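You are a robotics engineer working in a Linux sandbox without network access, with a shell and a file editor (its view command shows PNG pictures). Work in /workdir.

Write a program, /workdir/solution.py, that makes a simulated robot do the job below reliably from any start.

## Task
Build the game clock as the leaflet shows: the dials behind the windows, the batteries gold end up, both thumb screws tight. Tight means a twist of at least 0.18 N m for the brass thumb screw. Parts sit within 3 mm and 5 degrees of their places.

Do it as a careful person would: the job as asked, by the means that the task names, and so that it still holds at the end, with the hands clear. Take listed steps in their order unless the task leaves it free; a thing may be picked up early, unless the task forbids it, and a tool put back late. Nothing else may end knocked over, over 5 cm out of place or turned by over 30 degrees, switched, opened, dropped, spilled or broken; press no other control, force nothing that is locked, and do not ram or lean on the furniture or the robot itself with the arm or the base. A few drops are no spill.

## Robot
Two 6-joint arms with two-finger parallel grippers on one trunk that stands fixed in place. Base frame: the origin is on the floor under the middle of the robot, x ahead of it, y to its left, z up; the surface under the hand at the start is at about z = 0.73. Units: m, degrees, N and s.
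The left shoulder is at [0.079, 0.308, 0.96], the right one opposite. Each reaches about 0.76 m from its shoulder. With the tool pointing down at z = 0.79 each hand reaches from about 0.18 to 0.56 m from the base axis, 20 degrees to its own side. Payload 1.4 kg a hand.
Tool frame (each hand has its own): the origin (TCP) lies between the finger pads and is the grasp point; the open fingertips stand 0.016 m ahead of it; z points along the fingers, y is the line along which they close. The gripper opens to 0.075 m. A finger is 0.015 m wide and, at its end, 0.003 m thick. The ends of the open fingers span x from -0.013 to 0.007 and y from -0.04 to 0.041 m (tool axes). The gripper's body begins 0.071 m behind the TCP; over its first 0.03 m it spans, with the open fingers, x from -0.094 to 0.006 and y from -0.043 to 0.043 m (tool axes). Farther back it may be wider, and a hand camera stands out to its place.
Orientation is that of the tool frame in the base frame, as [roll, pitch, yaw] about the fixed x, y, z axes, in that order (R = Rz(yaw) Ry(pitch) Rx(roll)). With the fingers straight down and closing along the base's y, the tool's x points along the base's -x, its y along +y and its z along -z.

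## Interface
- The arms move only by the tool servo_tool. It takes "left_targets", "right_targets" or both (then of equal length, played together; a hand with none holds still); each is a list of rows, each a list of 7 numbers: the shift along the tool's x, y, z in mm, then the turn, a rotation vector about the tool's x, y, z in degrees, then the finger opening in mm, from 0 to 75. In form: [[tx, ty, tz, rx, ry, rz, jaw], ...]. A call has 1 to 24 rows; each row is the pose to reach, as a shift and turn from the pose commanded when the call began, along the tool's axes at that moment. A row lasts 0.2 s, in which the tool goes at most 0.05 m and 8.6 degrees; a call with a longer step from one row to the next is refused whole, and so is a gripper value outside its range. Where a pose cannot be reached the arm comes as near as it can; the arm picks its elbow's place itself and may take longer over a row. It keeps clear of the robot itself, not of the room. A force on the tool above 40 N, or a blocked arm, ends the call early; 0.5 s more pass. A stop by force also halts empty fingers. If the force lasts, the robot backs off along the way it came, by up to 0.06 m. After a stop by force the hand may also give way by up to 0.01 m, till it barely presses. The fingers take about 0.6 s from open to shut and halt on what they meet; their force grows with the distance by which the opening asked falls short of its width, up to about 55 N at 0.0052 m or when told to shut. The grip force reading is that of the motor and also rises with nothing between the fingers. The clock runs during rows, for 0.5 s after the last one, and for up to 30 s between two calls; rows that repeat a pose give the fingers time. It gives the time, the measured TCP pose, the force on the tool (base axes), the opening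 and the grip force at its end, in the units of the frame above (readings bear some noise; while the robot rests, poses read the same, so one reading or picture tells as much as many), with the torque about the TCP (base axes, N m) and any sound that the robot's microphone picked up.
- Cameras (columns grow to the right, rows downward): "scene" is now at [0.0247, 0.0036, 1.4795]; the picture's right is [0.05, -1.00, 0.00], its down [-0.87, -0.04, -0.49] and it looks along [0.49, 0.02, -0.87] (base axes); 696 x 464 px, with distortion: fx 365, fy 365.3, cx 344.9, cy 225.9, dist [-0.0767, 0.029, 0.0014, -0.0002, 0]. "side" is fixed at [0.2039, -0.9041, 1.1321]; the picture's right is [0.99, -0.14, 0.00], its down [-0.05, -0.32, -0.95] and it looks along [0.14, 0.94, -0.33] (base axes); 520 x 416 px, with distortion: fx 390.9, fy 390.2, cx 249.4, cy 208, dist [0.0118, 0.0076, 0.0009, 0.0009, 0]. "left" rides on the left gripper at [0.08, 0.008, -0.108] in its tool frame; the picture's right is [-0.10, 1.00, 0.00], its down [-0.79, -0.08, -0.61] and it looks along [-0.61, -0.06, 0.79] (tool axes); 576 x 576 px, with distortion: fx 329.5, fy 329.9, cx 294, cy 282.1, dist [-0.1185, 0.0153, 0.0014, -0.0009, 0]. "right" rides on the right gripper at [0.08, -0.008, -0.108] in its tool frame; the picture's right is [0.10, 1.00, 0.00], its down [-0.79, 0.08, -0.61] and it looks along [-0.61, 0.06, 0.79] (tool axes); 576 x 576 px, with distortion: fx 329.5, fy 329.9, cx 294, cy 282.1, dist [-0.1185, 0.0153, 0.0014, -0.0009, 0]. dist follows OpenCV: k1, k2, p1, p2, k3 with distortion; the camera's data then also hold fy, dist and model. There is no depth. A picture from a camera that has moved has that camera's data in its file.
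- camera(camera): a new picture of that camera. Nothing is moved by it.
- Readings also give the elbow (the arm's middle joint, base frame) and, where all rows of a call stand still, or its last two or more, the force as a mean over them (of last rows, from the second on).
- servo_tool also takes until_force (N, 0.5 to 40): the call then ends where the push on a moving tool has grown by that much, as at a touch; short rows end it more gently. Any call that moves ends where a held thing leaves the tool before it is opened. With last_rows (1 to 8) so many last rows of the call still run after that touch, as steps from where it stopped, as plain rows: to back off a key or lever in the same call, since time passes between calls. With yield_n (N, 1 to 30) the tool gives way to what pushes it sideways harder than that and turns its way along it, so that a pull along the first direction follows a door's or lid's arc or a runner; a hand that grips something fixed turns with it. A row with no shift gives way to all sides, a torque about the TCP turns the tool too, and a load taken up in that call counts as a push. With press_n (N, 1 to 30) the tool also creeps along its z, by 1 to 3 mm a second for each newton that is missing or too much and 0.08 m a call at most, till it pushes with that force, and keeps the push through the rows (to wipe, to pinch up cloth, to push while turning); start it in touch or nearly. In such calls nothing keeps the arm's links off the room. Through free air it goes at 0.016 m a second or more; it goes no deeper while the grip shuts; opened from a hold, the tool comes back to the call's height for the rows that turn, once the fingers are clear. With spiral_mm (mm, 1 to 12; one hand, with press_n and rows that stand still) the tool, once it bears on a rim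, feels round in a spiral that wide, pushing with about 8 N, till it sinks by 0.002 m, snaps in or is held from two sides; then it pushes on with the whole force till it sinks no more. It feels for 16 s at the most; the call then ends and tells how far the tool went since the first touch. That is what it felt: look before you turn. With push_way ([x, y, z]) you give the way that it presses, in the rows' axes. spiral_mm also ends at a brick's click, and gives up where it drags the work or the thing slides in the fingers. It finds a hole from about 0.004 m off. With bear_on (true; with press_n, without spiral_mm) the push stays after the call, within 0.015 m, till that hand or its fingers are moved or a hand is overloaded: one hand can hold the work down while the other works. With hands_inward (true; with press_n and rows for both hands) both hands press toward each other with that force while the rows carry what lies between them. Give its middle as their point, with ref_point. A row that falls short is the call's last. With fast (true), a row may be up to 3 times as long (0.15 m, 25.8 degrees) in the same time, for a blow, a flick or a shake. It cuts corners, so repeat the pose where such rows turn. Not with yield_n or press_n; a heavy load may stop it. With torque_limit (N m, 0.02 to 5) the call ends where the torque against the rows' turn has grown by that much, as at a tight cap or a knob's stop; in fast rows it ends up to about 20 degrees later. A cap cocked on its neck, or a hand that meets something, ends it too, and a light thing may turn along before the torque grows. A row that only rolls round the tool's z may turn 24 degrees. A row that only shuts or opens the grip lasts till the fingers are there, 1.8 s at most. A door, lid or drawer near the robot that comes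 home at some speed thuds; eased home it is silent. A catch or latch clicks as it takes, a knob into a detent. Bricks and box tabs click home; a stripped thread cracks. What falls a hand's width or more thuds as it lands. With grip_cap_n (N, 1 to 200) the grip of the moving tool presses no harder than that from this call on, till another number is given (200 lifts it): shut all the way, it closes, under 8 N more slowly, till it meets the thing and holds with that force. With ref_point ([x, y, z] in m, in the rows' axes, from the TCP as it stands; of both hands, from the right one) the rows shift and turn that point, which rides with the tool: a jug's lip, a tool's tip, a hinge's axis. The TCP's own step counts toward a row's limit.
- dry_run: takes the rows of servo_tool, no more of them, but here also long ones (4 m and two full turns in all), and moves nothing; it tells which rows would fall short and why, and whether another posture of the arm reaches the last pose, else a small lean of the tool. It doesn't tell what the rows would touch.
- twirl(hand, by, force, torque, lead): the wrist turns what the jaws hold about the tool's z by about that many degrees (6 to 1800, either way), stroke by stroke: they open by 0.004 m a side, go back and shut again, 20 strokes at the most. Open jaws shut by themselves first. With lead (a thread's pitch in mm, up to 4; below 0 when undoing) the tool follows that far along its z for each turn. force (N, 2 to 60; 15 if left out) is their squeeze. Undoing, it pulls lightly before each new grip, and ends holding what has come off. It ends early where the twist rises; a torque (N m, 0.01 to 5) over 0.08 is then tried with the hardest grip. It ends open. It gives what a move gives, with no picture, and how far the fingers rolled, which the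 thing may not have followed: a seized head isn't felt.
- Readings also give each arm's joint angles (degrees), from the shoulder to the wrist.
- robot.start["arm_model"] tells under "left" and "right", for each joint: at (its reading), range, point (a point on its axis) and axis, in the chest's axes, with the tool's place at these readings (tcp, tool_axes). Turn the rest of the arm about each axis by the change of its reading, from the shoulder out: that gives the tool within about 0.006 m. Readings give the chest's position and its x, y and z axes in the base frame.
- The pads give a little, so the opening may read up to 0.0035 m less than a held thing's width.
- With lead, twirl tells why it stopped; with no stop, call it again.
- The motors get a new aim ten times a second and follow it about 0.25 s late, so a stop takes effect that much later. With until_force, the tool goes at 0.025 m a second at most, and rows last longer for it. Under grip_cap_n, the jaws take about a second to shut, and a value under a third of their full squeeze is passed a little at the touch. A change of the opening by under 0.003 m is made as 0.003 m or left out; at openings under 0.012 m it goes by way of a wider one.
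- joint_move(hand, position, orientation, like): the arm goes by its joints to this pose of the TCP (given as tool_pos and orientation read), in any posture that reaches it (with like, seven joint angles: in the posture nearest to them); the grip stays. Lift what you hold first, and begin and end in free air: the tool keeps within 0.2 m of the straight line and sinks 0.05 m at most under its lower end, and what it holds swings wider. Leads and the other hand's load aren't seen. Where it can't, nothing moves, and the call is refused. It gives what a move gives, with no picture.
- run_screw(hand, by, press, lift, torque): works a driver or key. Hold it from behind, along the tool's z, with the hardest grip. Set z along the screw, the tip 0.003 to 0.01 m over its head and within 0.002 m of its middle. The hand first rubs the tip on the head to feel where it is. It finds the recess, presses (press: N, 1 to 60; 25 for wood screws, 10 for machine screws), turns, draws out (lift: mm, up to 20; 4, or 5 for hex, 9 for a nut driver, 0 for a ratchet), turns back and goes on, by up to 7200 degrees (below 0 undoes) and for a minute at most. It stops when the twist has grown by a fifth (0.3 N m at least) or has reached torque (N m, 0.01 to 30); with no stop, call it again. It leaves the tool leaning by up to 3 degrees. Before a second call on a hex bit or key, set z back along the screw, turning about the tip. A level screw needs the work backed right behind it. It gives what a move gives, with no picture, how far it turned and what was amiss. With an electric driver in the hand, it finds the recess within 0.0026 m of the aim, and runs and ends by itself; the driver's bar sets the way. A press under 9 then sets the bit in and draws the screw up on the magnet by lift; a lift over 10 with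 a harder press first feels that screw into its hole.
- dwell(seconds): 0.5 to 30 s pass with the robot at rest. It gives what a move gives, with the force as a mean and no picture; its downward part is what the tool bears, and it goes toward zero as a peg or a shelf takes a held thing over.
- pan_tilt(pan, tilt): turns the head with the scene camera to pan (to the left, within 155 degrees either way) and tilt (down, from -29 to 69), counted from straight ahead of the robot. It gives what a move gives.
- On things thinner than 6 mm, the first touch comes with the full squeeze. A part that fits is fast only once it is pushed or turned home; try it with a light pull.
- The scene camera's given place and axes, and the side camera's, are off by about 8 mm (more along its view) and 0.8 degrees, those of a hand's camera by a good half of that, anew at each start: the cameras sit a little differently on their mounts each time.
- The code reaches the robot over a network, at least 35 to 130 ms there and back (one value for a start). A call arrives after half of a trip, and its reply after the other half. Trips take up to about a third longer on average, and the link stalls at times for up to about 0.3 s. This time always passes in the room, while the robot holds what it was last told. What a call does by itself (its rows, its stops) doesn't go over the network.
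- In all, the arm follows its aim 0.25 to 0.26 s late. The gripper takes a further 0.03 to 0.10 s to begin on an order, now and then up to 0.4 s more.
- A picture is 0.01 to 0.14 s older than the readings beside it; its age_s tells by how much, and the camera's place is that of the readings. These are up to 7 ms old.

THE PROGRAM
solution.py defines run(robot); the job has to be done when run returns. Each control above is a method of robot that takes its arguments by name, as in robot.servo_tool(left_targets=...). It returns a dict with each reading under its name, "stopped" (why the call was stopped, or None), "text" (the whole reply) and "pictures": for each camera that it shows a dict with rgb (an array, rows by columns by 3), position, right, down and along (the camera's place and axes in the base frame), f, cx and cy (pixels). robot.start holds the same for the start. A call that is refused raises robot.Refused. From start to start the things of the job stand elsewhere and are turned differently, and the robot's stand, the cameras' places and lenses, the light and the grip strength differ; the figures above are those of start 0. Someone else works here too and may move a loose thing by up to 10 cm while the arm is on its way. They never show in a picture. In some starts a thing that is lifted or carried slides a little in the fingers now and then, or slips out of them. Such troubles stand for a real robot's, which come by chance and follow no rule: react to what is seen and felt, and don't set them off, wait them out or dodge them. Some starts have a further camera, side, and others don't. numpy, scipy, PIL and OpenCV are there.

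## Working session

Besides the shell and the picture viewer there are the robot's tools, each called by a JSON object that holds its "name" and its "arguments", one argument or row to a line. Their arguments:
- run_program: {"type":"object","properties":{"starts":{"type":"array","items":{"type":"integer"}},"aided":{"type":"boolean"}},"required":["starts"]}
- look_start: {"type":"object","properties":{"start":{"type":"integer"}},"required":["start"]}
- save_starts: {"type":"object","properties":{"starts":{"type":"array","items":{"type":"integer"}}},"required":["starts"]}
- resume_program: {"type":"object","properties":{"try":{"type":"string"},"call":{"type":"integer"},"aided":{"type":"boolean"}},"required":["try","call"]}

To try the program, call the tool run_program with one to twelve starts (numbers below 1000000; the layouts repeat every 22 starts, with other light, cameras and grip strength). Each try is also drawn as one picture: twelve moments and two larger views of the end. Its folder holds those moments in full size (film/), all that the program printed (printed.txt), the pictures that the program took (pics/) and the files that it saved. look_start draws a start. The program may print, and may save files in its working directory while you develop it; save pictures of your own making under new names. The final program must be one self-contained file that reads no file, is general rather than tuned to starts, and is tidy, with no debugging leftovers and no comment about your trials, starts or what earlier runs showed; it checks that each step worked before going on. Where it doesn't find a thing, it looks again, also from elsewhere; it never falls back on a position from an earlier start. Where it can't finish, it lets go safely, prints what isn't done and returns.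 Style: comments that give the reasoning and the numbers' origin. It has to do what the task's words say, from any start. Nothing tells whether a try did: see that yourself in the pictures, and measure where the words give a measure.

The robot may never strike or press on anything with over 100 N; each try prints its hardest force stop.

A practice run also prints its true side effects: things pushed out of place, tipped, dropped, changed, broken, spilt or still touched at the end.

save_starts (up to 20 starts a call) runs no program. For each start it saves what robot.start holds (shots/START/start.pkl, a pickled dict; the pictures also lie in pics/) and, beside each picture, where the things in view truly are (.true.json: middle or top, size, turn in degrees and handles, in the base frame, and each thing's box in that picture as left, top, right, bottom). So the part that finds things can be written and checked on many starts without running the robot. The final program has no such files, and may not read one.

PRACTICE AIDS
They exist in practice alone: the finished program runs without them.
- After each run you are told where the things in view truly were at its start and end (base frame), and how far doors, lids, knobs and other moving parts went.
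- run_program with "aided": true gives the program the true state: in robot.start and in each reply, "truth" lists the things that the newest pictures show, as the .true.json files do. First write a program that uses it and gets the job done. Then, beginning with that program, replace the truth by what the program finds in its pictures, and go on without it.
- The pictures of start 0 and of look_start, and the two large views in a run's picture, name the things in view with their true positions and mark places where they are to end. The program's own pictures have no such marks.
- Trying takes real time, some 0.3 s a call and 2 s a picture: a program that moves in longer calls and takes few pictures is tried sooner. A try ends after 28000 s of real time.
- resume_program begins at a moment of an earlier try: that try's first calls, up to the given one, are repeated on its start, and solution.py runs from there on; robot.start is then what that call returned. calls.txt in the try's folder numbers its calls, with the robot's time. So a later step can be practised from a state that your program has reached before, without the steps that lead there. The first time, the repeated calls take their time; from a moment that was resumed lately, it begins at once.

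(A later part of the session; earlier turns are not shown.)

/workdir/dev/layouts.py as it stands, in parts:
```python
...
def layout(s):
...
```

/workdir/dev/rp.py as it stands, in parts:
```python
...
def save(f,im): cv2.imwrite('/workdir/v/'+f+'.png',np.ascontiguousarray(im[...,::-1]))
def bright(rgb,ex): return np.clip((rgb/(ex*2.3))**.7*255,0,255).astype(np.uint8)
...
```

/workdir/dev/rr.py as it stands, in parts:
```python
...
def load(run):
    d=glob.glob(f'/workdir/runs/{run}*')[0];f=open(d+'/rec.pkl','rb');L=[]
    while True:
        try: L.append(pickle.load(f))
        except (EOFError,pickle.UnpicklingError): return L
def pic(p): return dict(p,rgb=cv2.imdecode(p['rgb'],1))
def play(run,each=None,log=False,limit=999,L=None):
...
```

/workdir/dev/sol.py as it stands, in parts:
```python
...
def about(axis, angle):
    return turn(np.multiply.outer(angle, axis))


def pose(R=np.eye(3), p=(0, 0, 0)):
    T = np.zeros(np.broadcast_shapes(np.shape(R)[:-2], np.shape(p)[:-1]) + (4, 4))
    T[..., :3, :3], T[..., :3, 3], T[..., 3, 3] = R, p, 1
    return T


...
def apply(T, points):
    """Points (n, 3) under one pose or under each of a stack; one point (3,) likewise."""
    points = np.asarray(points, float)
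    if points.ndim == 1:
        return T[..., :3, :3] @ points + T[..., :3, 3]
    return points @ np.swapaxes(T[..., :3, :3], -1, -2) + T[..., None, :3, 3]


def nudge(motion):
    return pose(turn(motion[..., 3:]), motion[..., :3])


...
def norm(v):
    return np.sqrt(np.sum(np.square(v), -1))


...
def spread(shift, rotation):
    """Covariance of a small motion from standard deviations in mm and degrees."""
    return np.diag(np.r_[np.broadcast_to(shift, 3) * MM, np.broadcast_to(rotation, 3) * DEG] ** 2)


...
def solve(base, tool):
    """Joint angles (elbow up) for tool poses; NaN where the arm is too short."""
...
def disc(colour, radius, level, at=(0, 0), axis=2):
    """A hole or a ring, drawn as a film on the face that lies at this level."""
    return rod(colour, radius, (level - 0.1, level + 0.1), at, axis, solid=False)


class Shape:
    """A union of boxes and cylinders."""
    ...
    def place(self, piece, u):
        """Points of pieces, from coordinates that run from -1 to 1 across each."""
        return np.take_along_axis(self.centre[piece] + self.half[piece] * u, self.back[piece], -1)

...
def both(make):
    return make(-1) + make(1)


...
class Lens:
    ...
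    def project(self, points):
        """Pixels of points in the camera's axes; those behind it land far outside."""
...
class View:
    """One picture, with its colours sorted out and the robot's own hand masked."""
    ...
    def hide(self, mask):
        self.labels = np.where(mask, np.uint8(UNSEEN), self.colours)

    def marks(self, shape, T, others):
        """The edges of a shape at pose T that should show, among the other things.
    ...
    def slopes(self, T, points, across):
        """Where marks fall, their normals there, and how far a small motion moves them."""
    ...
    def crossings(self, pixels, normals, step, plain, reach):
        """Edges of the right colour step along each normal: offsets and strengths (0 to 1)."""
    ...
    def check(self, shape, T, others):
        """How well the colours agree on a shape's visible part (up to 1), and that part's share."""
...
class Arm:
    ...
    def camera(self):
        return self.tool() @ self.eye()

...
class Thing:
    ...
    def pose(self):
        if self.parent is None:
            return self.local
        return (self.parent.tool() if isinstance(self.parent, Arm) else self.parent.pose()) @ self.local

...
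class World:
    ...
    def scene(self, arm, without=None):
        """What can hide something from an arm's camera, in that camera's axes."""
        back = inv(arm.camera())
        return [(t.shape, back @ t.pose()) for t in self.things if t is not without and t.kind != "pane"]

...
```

View /workdir/v/a.png

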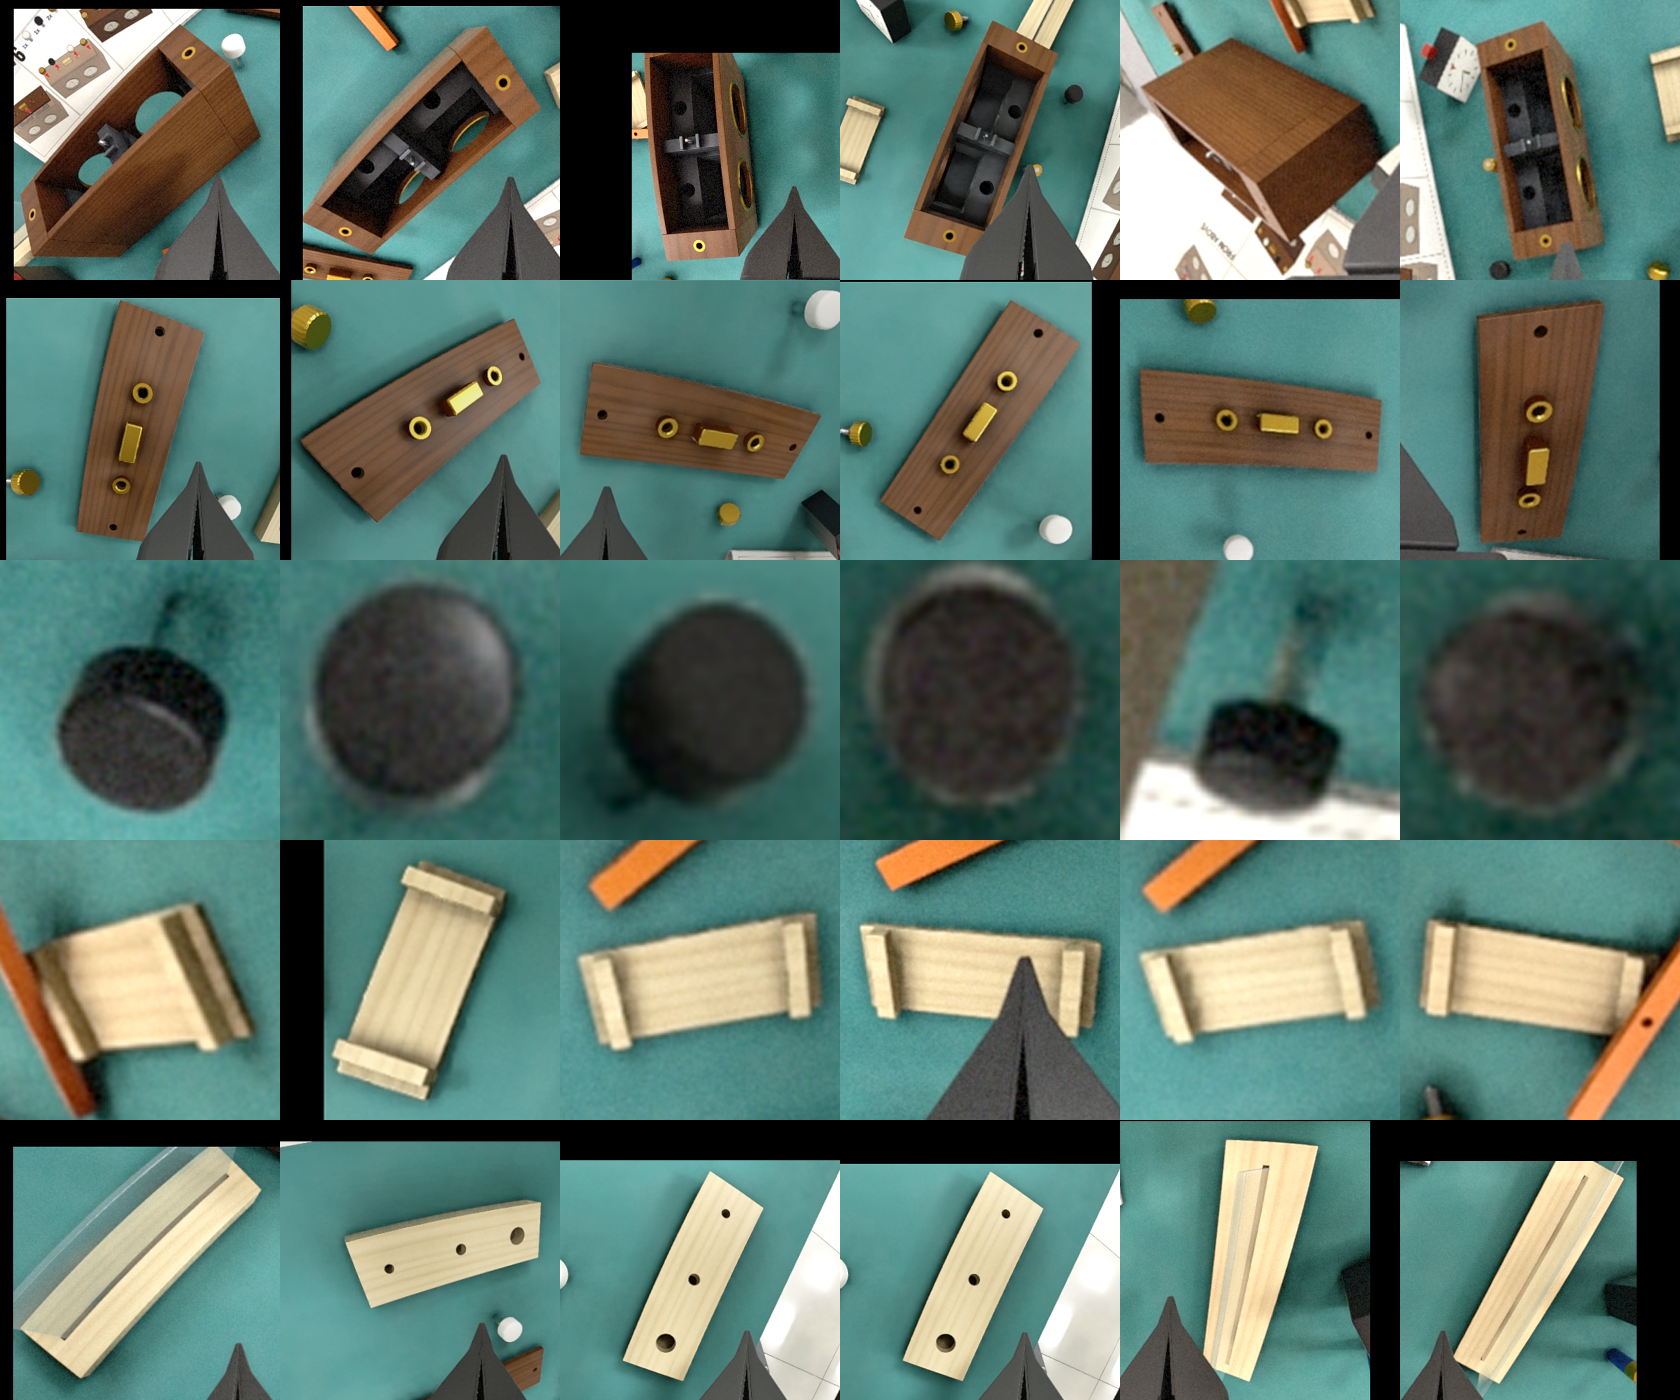

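```bash
cd /workdir/dev; cat > fitdim.py <<'E'
"""fits part dimensions to close views: each view has its own pose, dims are shared"""
from rr import *
def collect(runs,out):
    D=[]
    for run in runs:
        def each(w,a,v,p):
            for t in w.things:
                if t.seen==w.pictures:
                    T=inv(a.camera())@t.pose();o=[(x.kind,inv(a.camera())@x.pose()) for x in w.things if x is not t and x.kind!='pane']
                    D.append(dict(kind=t.kind,T=T,cam=a.camera(),others=o,run=run,n=w.pictures,hide=np.packbits(v.labels==UNSEEN),ex=v.exposure,share=v.check(t.shape,T,w.scene(a,t))[1],run_pose=t.pose()))
        play(run,each)
    pickle.dump(D,open(out,'wb'))
_L={}
def view_of(d):
    if d['run'] not in _L: _L[d['run']]=[x[2] for x in load(d['run']) if x[0]=='look']
    p=pic(_L[d['run']][d['n']-1]);v=View(p,Lens(p),d['ex']);v.hide(np.unpackbits(d['hide']).reshape(576,576)>0);v.rgb=p['rgb'];return v
def fit(D,make,p0,free,its=5,prior=spread(2,1.5),show=6,sig=2.):
    p=dict(p0);V=[view_of(d) for d in D];Ts=[d['T'].copy() for d in D];n=len(free)
    for it in range(its):
        S=Shape(make(p));Sd=[Shape(make({**p,k:p[k]+.01})) for k in free];A=np.eye(n)/sig**2;b=np.array([(p0[k]-p[k]) for k in free])/sig**2;keep=[];res=[];sup=[]
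        for d,v,T in zip(D,V,Ts):
            o=[(SHAPES[k],X) for k,X in d['others']]
            pts,ac,st,pl=v.marks(S,T,o);piece,spot=v.dev;px,nr,J=v.slopes(T,pts,ac);reach=4 if it<2 else 2.5
            off,s=v.crossings(px,nr,st,pl,reach);pick=np.arange(len(J)),(s*np.exp(-(off/reach)**2)).argmax(1);off,s=off[pick],s[pick]
            W=s*np.where(pl,.4,1)/(1+(off/(1.5 if it<2 else .7))**2)/.5**2;W/=max(1,W.sum()/4/100)
            Jd=np.stack([np.sum(J[:,:3]*(x.place(piece,spot)-pts),1)/.01 for x in Sd],1) if n else np.zeros((len(J),0))
            Pi=np.linalg.inv(prior);App=J.T@(J*W[:,None])+Pi;Apd=J.T@(Jd*W[:,None]);bp=J.T@(W*off)+Pi@gap(T,d['T'])
            A+=Jd.T@(Jd*W[:,None])-Apd.T@np.linalg.solve(App,Apd);b+=Jd.T@(W*off)-Apd.T@np.linalg.solve(App,bp);keep.append((App,Apd,bp));res+=list(off[s>.3]);sup.append(np.mean((s>.3)&(abs(off)<1.2)))
        x=np.linalg.solve(A,b)
        for k,dx in zip(free,x): p[k]+=dx
        for i,(App,Apd,bp) in enumerate(keep): Ts[i]=Ts[i]@nudge(np.linalg.solve(App,bp-Apd@x))
    sd=np.sqrt(np.diag(np.linalg.inv(A)));print(D[0]['kind'],len(D),'mad %.2f sup %.2f'%(np.median(np.abs(res)),np.mean(sup)),' '.join('%s %.2f(%.2f)'%(k,p[k],e) for k,e in zip(free,sd)))
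    S=Shape(make(p));ims=[]
    for d,v,T in list(zip(D,V,Ts))[:show]:
        uv=v.lens.project(apply(T,S.body));c=(uv.min(0)+uv.max(0))/2;r=(uv.max(0)-uv.min(0)).max()*.58;N=1680//show;k=N/(2*r);M=np.array([[k,0,N/2-k*c[0]],[0,k,N/2-k*c[1]]])
        im=cv2.warpAffine(bright(v.rgb,v.exposure),M,(N,N),flags=cv2.INTER_CUBIC)
        for u in v.lens.project(apply(T,v.marks(S,T,[(SHAPES[k],X) for k,X in d['others']])[0]))@M[:,:2].T+M[:,2]: cv2.circle(im,tuple((u*16).astype(int)),10,(255,0,255),-1,cv2.LINE_AA,4)
        ims.append(im)
    return p,np.hstack(ims+[ims[0]*0]*(show-len(ims))),Ts
def best(D,kind,n=14,share=.6): return sorted([d for d in D if d['kind']==kind and d['share']>share],key=lambda d:norm(d['T'][:3,3]))[:n]
E
cat > /tmp/d.py <<'E'
import sys; sys.path.insert(0,'/workdir/dev')
from fitdim import *
if not os.path.exists('/tmp/D.pkl'): collect(['014_start4','014_start7','012_start1'],'/tmp/D.pkl')
D=pickle.load(open('/tmp/D.pkl','rb'));R=[]
def go(kind,make,p,D_=None,**k): R.append(fit(D_ or best(D,kind),make,p,list(p),**k)[1])
go('battery',lambda p:[rod("blue",p['r'],(0,p['b'])),rod("brass",p['r'],(p['b'],p['t'])),rod("white",p['n'],(p['t'],50))],dict(r=7,b=38,t=48.5,n=2.7))
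go('white plunger',lambda p:[rod('white',p['r'],(p['c'],40)),rod("steel",p['s'],(0,p['c']))],dict(r=12,c=27,s=3))
go('movement',lambda p:[box("dark",(-32,32),(-14.8,p['y']),(0,p['h'])),box("white",(-32,32),(-15,-14.8),(0,p['h'])),box("red",(-p['x'],p['x']),(p['y0'],p['y1']),(p['h'],p['t']))],dict(y=15,h=64,x=7.5,y0=5,y1=15,t=76))
go('top',lambda p:[box("wood",(-108,108),(-36,36),(0,p['t'])),box("brass",(-p['hx'],p['hx']),(-p['hy'],p['hy']),(p['t'],p['H']))]+both(lambda s:[rod("brass",p['br'],(p['t'],p['bh']),(s*p['bx'],0)),disc("hole",p['hr'],p['bh'],(s*p['bx'],0)),disc("hole",p['sr'],p['t'],(s*p['sx'],0))]),dict(t=8,hx=16,hy=7,H=29,br=8,bh=16,bx=43,hr=4.4,sr=3.4,sx=95))
go('rocker rest',lambda p:[box("pine",(-50,50),(-20,20),(0,p['t']))]+both(lambda s:[box("pine",(s*p['a'],s*p['b']),(-20,20),(p['t'],12))]),dict(t=4,a=37,b=45))
go('rocker',lambda p:[box("orange",(-55,55),(-p['w'],p['w']),(0,8)),disc("hole",p['r'],8)],dict(w=6,r=2.4))
save('a',np.vstack(R))
E
python /tmp/d.py
```

```text
battery 14 mad 0.22 sup 0.87 r 6.66(0.02) b 34.68(0.09) t 48.77(0.09) n 2.55(0.03)
white plunger 14 mad 0.13 sup 0.85 r 11.83(0.04) c 29.19(0.16) s 3.77(0.10)
movement 14 mad 0.19 sup 0.90 y 14.64(0.03) h 63.74(0.19) x 6.84(0.03) y0 5.00(0.04) y1 14.71(0.04) t 76.12(0.20)
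top 14 mad 0.23 sup 0.89 t 6.40(0.16) hx 16.04(0.12) hy 6.42(0.05) H 23.12(0.25) br 8.10(0.04) bh 14.75(0.18) bx 42.96(0.05) hr 4.01(0.04) sr 3.58(0.03) sx 95.07(0.06)
rocker rest 14 mad 0.29 sup 0.81 t 1.83(0.09) a 36.23(0.06) b 43.92(0.06)
rocker 14 mad 0.19 sup 0.93 w 6.14(0.01) r 2.21(0.03)
```

View /workdir/v/a.png

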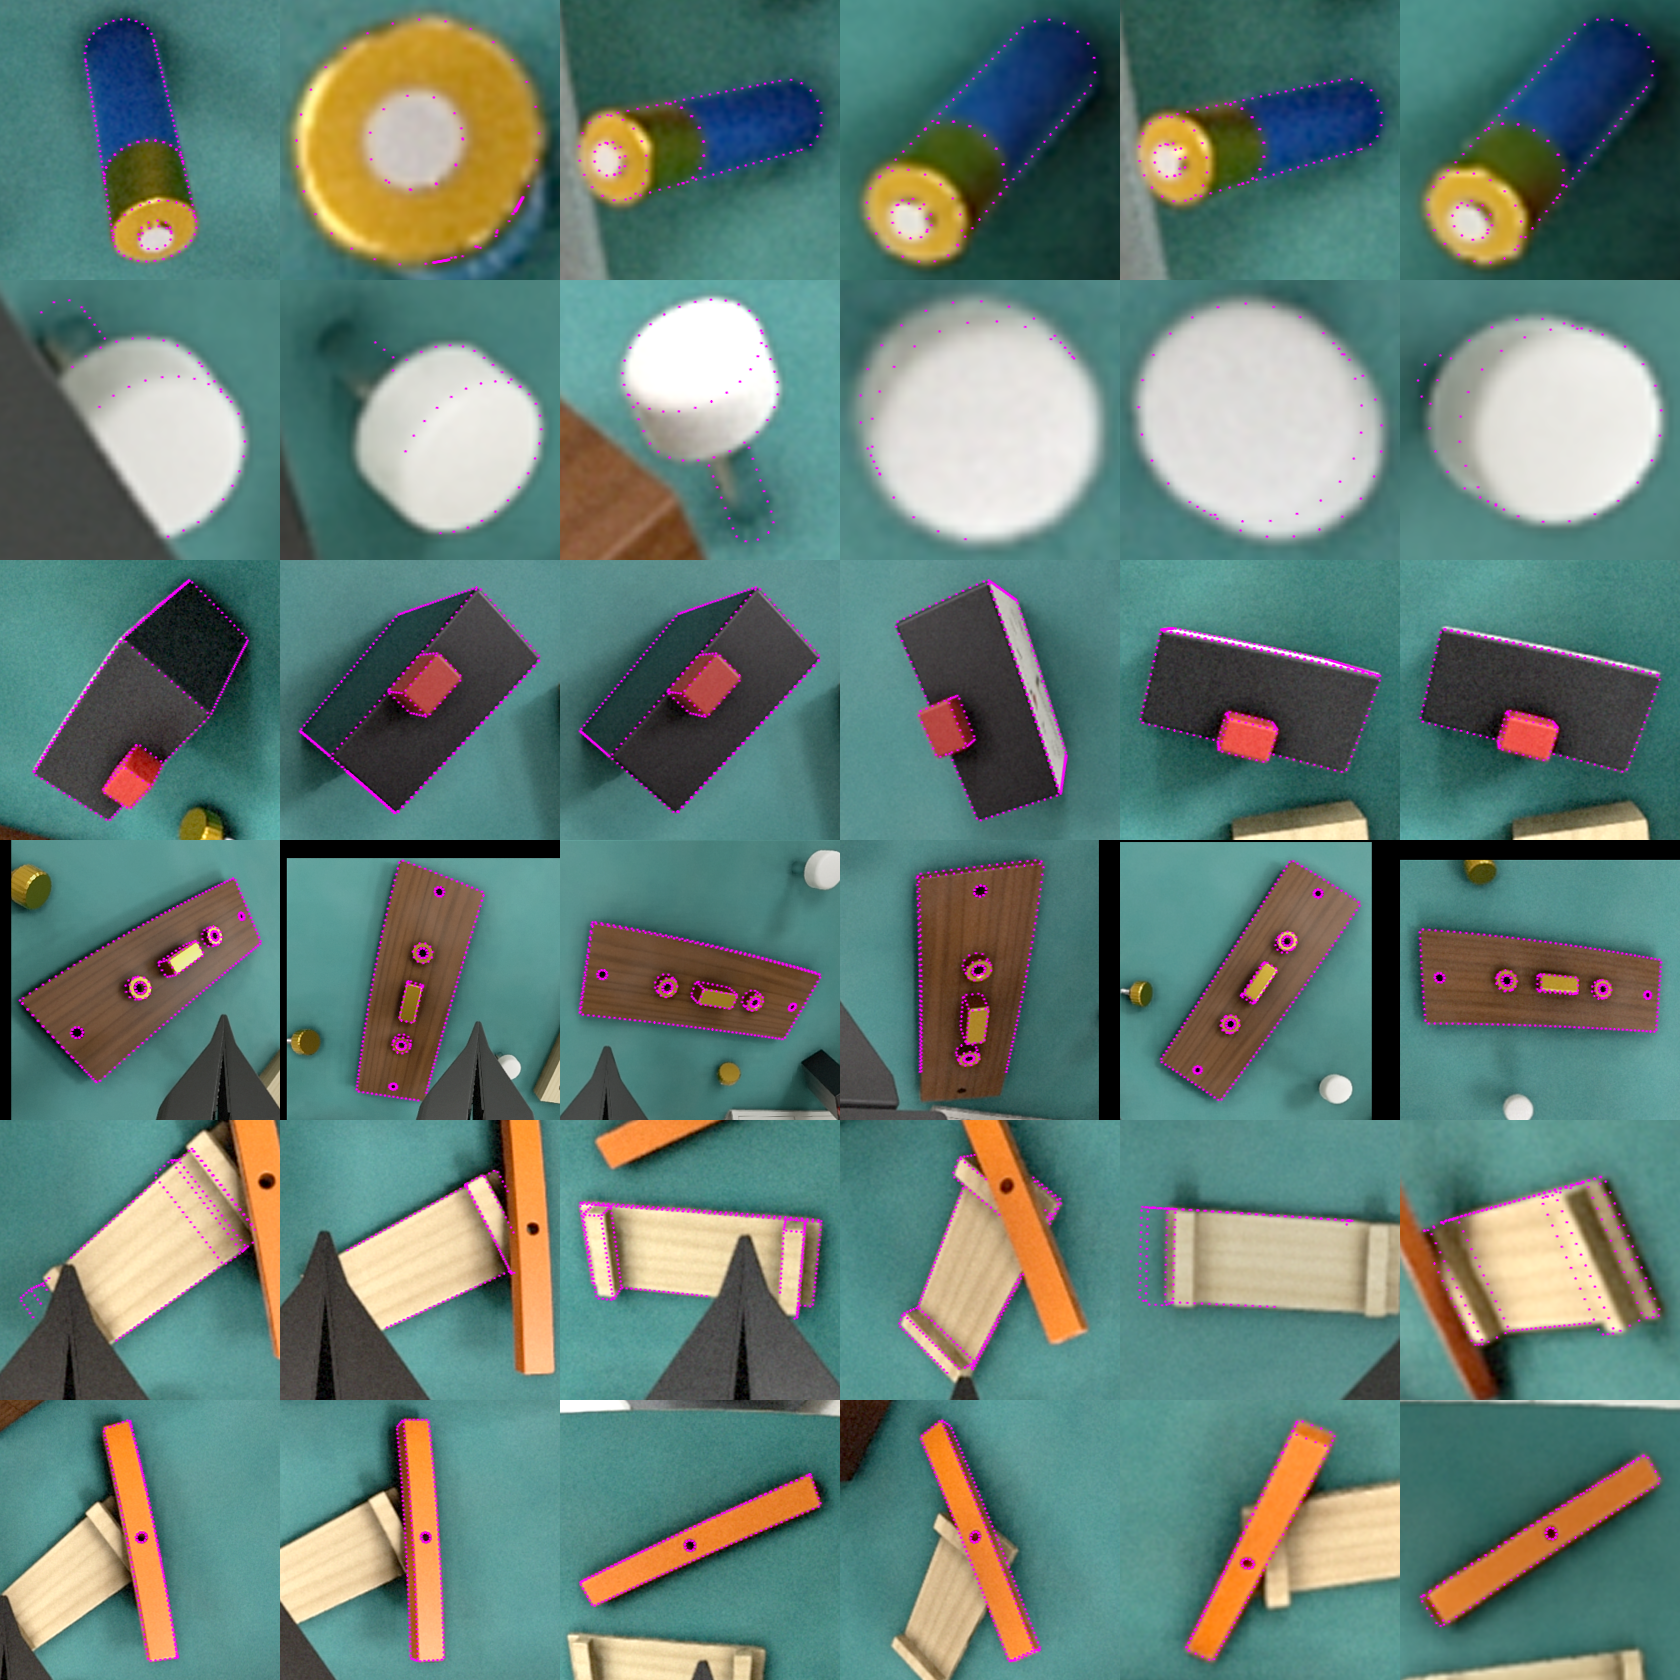

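```bash
cd /workdir/dev; cat > /tmp/e.py <<'E'
import sys; sys.path.insert(0,'/workdir/dev')
from fitdim import *
D=pickle.load(open('/tmp/D.pkl','rb'))
C=[d for d in D if d['kind']=='case' and d['share']>.5]
def eye(d): return inv(d['T'])[:3,3]*1e3
C=[d for d in C if abs(eye(d)[1])<.5*(eye(d)[2]-100)]
C.sort(key=lambda d:eye(d)[2]);ims=[]
for d in C[:6]:
    v=view_of(d);print(d['run'],d['n'],eye(d))
    x,y=np.meshgrid(np.arange(-110,110,.26),np.arange(40,-40,-.26))
    uv=v.lens.project(apply(d['T'],np.c_[x.ravel(),y.ravel(),np.full(x.size,74)]*MM)).reshape(*x.shape,2).astype(np.float32)
    im=cv2.remap(v.rgb,uv,None,cv2.INTER_CUBIC);im=np.clip((im/(v.exposure*.75))**.8*255,0,255).astype(np.uint8);ims.append(im)
while len(ims)%2: ims.append(ims[0]*0)
save('a',np.vstack([np.hstack(ims[i:i+2]) for i in range(0,len(ims),2)]))
E
python /tmp/e.py
```

```text
014_start7 26 [-77.8  -53.89 282.03]
014_start4 18 [ 54.45  -4.78 325.2 ]
014_start7 6 [ -6.45 -33.   336.38]
014_start4 8 [ 91.78 -96.91 368.89]
014_start7 12 [ 41.71   6.75 374.66]
014_start4 13 [ -99.36 -129.36  467.77]
```

View /workdir/v/a.png

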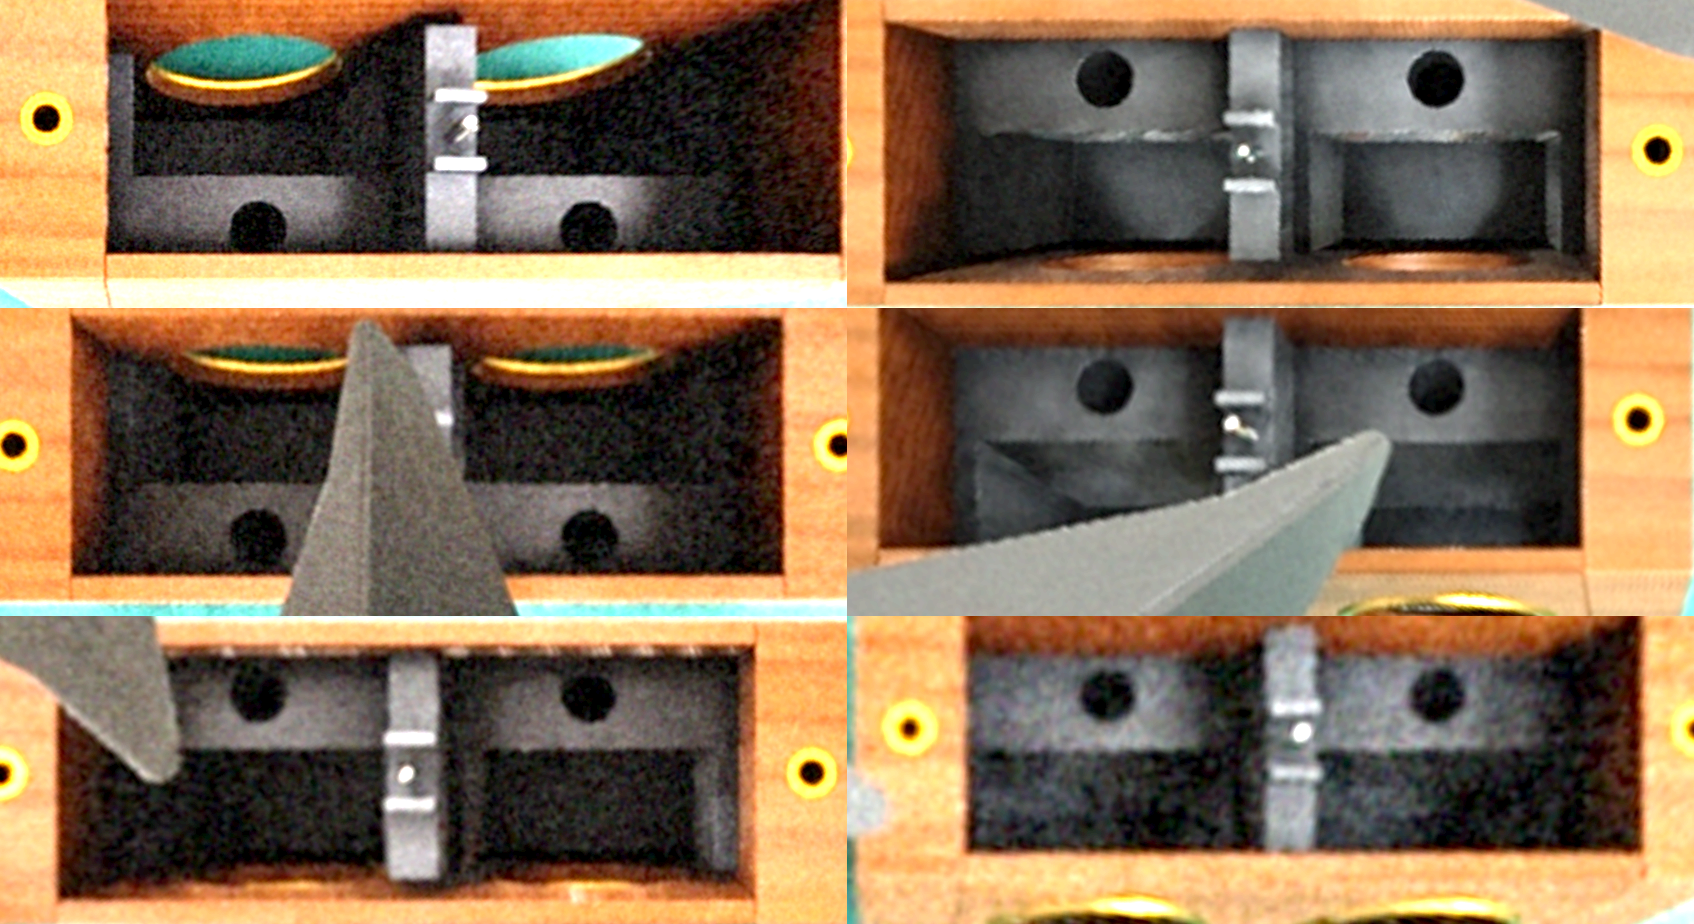

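```bash
cd /workdir/dev; cat > /tmp/f.py <<'E'
import sys; sys.path.insert(0,'/workdir/dev')
from fitdim import *
D=pickle.load(open('/tmp/D.pkl','rb'));R=[]
def go(kind,make,p,D_=None,**k): R.append(fit(D_ or best(D,kind),make,p,list(p),**k)[1])
C=best(D,'case',40,.5)
for d in C:
    s=int(d['run'].split('start')[1]);yaw=[y for k,c,y,t in layout(s) if k=='case'][0]
    if d['run_pose'][:2,0]@[np.cos(yaw*DEG),np.sin(yaw*DEG)]<0: d['T']=d['T']@pose(about(Z,np.pi))
def case(p): return [box("wood",(-p['cx'],p['cx']),(-36,-p['cy']),(p['z0'],104)),box("wood",(-p['cx'],p['cx']),(p['cy'],36),(p['z0'],104)),box("dark",(-82,82),(-30,30),(2,15)),box("dark",(-82,82),(p['by'],30),(15,p['bz'])),
  box("dark",(-p['px'],p['px']),(p['py'],30),(15,p['pz'])),rod("white",p['pr'],(p['pz'],p['pt']))]+both(lambda s:[box("wood",(s*p['cx'],s*108),(-36,36),(p['z0'],104)),box("dark",(-p['px'],p['px']),(s*p['k0'],s*p['k1']),(p['pz'],p['kz'])),
  box("dark",(s*p['o'],s*82),(p['py'],p['by']),(15,p['bz'])),box("dark",(0,s*p['i']),(p['py'],p['by']),(15,p['bz'])),
  disc("brass",p['ir'],104,(s*p['ix'],0)),disc("hole",p['ih'],104.1,(s*p['ix'],0)),disc("hole",p['wr'],p['bz'],(s*p['wx'],p['wy'])),rod("brass",p['R'],(-36-p['rim'],-36),(s*43,p['Z']),1),disc("dark",p['r'],-36.1-p['rim'],(s*43,p['Z']),1)])
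go('case',case,dict(cx=82,cy=30,z0=1.5,by=5.5,bz=74,px=6,py=-25.5,pz=90,pr=1.8,pt=100,k0=7,k1=10,kz=95,o=75.5,i=10.5,ir=5.6,ih=2.8,ix=95,wr=7.5,wx=43,wy=19.5,R=29,r=26,Z=47,rim=.5),C,show=3,its=6)
S=[]
for d in best(D,'screw',60):
    s=int(d['run'].split('start')[1]);c=apply(d['run_pose'],(0,0,.0155));k,c,yaw,t=min([x for x in layout(s) if x[0]=='screw'],key=lambda x:norm(x[1]-c))
    ax=d['run_pose'][:3,2];print(d['n'],yaw,t,np.round(np.degrees([np.arctan2(ax[1],ax[0]),np.arccos(ax[2])])),end='; ')
    if abs(ax[2]-.4)<.1 and norm(d['T'][:3,3])<.3: S.append(d)
go('screw',lambda p:[rod("brass",p['R'],(p['h'],31)),rod("brass",p['cr'],(p['c'],p['h'])),rod("white",p['s'],(p['t'],p['c']))],dict(R=12,h=21,cr=6,c=17,s=2.5,t=0),S,prior=spread(2,5),its=8)
save('a',np.vstack(R))
E
python /tmp/f.py
```

```text
case 17 mad 0.25 sup 0.67 cx 82.04(0.06) cy 30.07(0.04) z0 2.23(0.13) by 5.41(0.10) bz 74.09(0.09) px 6.02(0.08) py -26.09(0.38) pz 91.65(0.15) pr 1.23(0.07) pt 102.23(0.12) k0 7.10(0.21) k1 9.27(0.21) kz 96.54(0.22) o 75.56(0.25) i 10.06(0.29) ir 5.69(0.03) ih 2.74(0.03) ix 95.24(0.04) wr 7.22(0.05) wx 43.01(0.06) wy 19.28(0.09) R 30.53(0.11) r 26.77(0.08) Z 48.98(0.12) rim 0.91(0.08)
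20 -131.0 66 [65. 69.]; 19 -131.0 66 [71. 67.]; 27 79.0 66 [-107.   65.]; 26 79.0 66 [-108.   65.]; 23 63.0 66 [-12.  66.]; 28 79.0 66 [-107.   65.]; 16 -30.0 66 [-162.   88.]; 6 149.0 66 [-51.  69.]; 35 -30.0 66 [-71.  66.]; 11 79.0 66 [-123.   66.]; 6 -30.0 66 [-123.   66.]; 10 63.0 66 [-139.   87.]; 4 -131.0 66 [70. 66.]; 1 63.0 66 [-126.   66.]; 2 -131.0 66 [70. 66.]; 18 79.0 66 [-124.   67.]; 16 -131.0 66 [70. 65.]; 2 -175.0 66 [-14.  66.]; 12 63.0 66 [-141.   70.]; 1 79.0 66 [-102.   67.]; 3 79.0 66 [-105.   67.]; 8 -30.0 66 [58. 66.]; 6 -175.0 66 [-7. 65.]; 13 79.0 66 [-123.   67.]; 2 63.0 66 [-126.   67.]; 2 -30.0 66 [-123.   66.]; 9 -175.0 66 [-8. 66.]; 16 63.0 66 [-8. 66.]; 1 -131.0 66 [-180.   67.]; 2 79.0 66 [-106.   66.]; 32 -131.0 66 [157.  90.]; 13 -30.0 66 [-139.   90.]; screw 6 mad 0.35 sup 0.83 R 11.51(0.06) h 20.59(0.10) cr 6.57(0.14) c 15.89(0.13) s 2.02(0.07) t 2.04(0.24)
```

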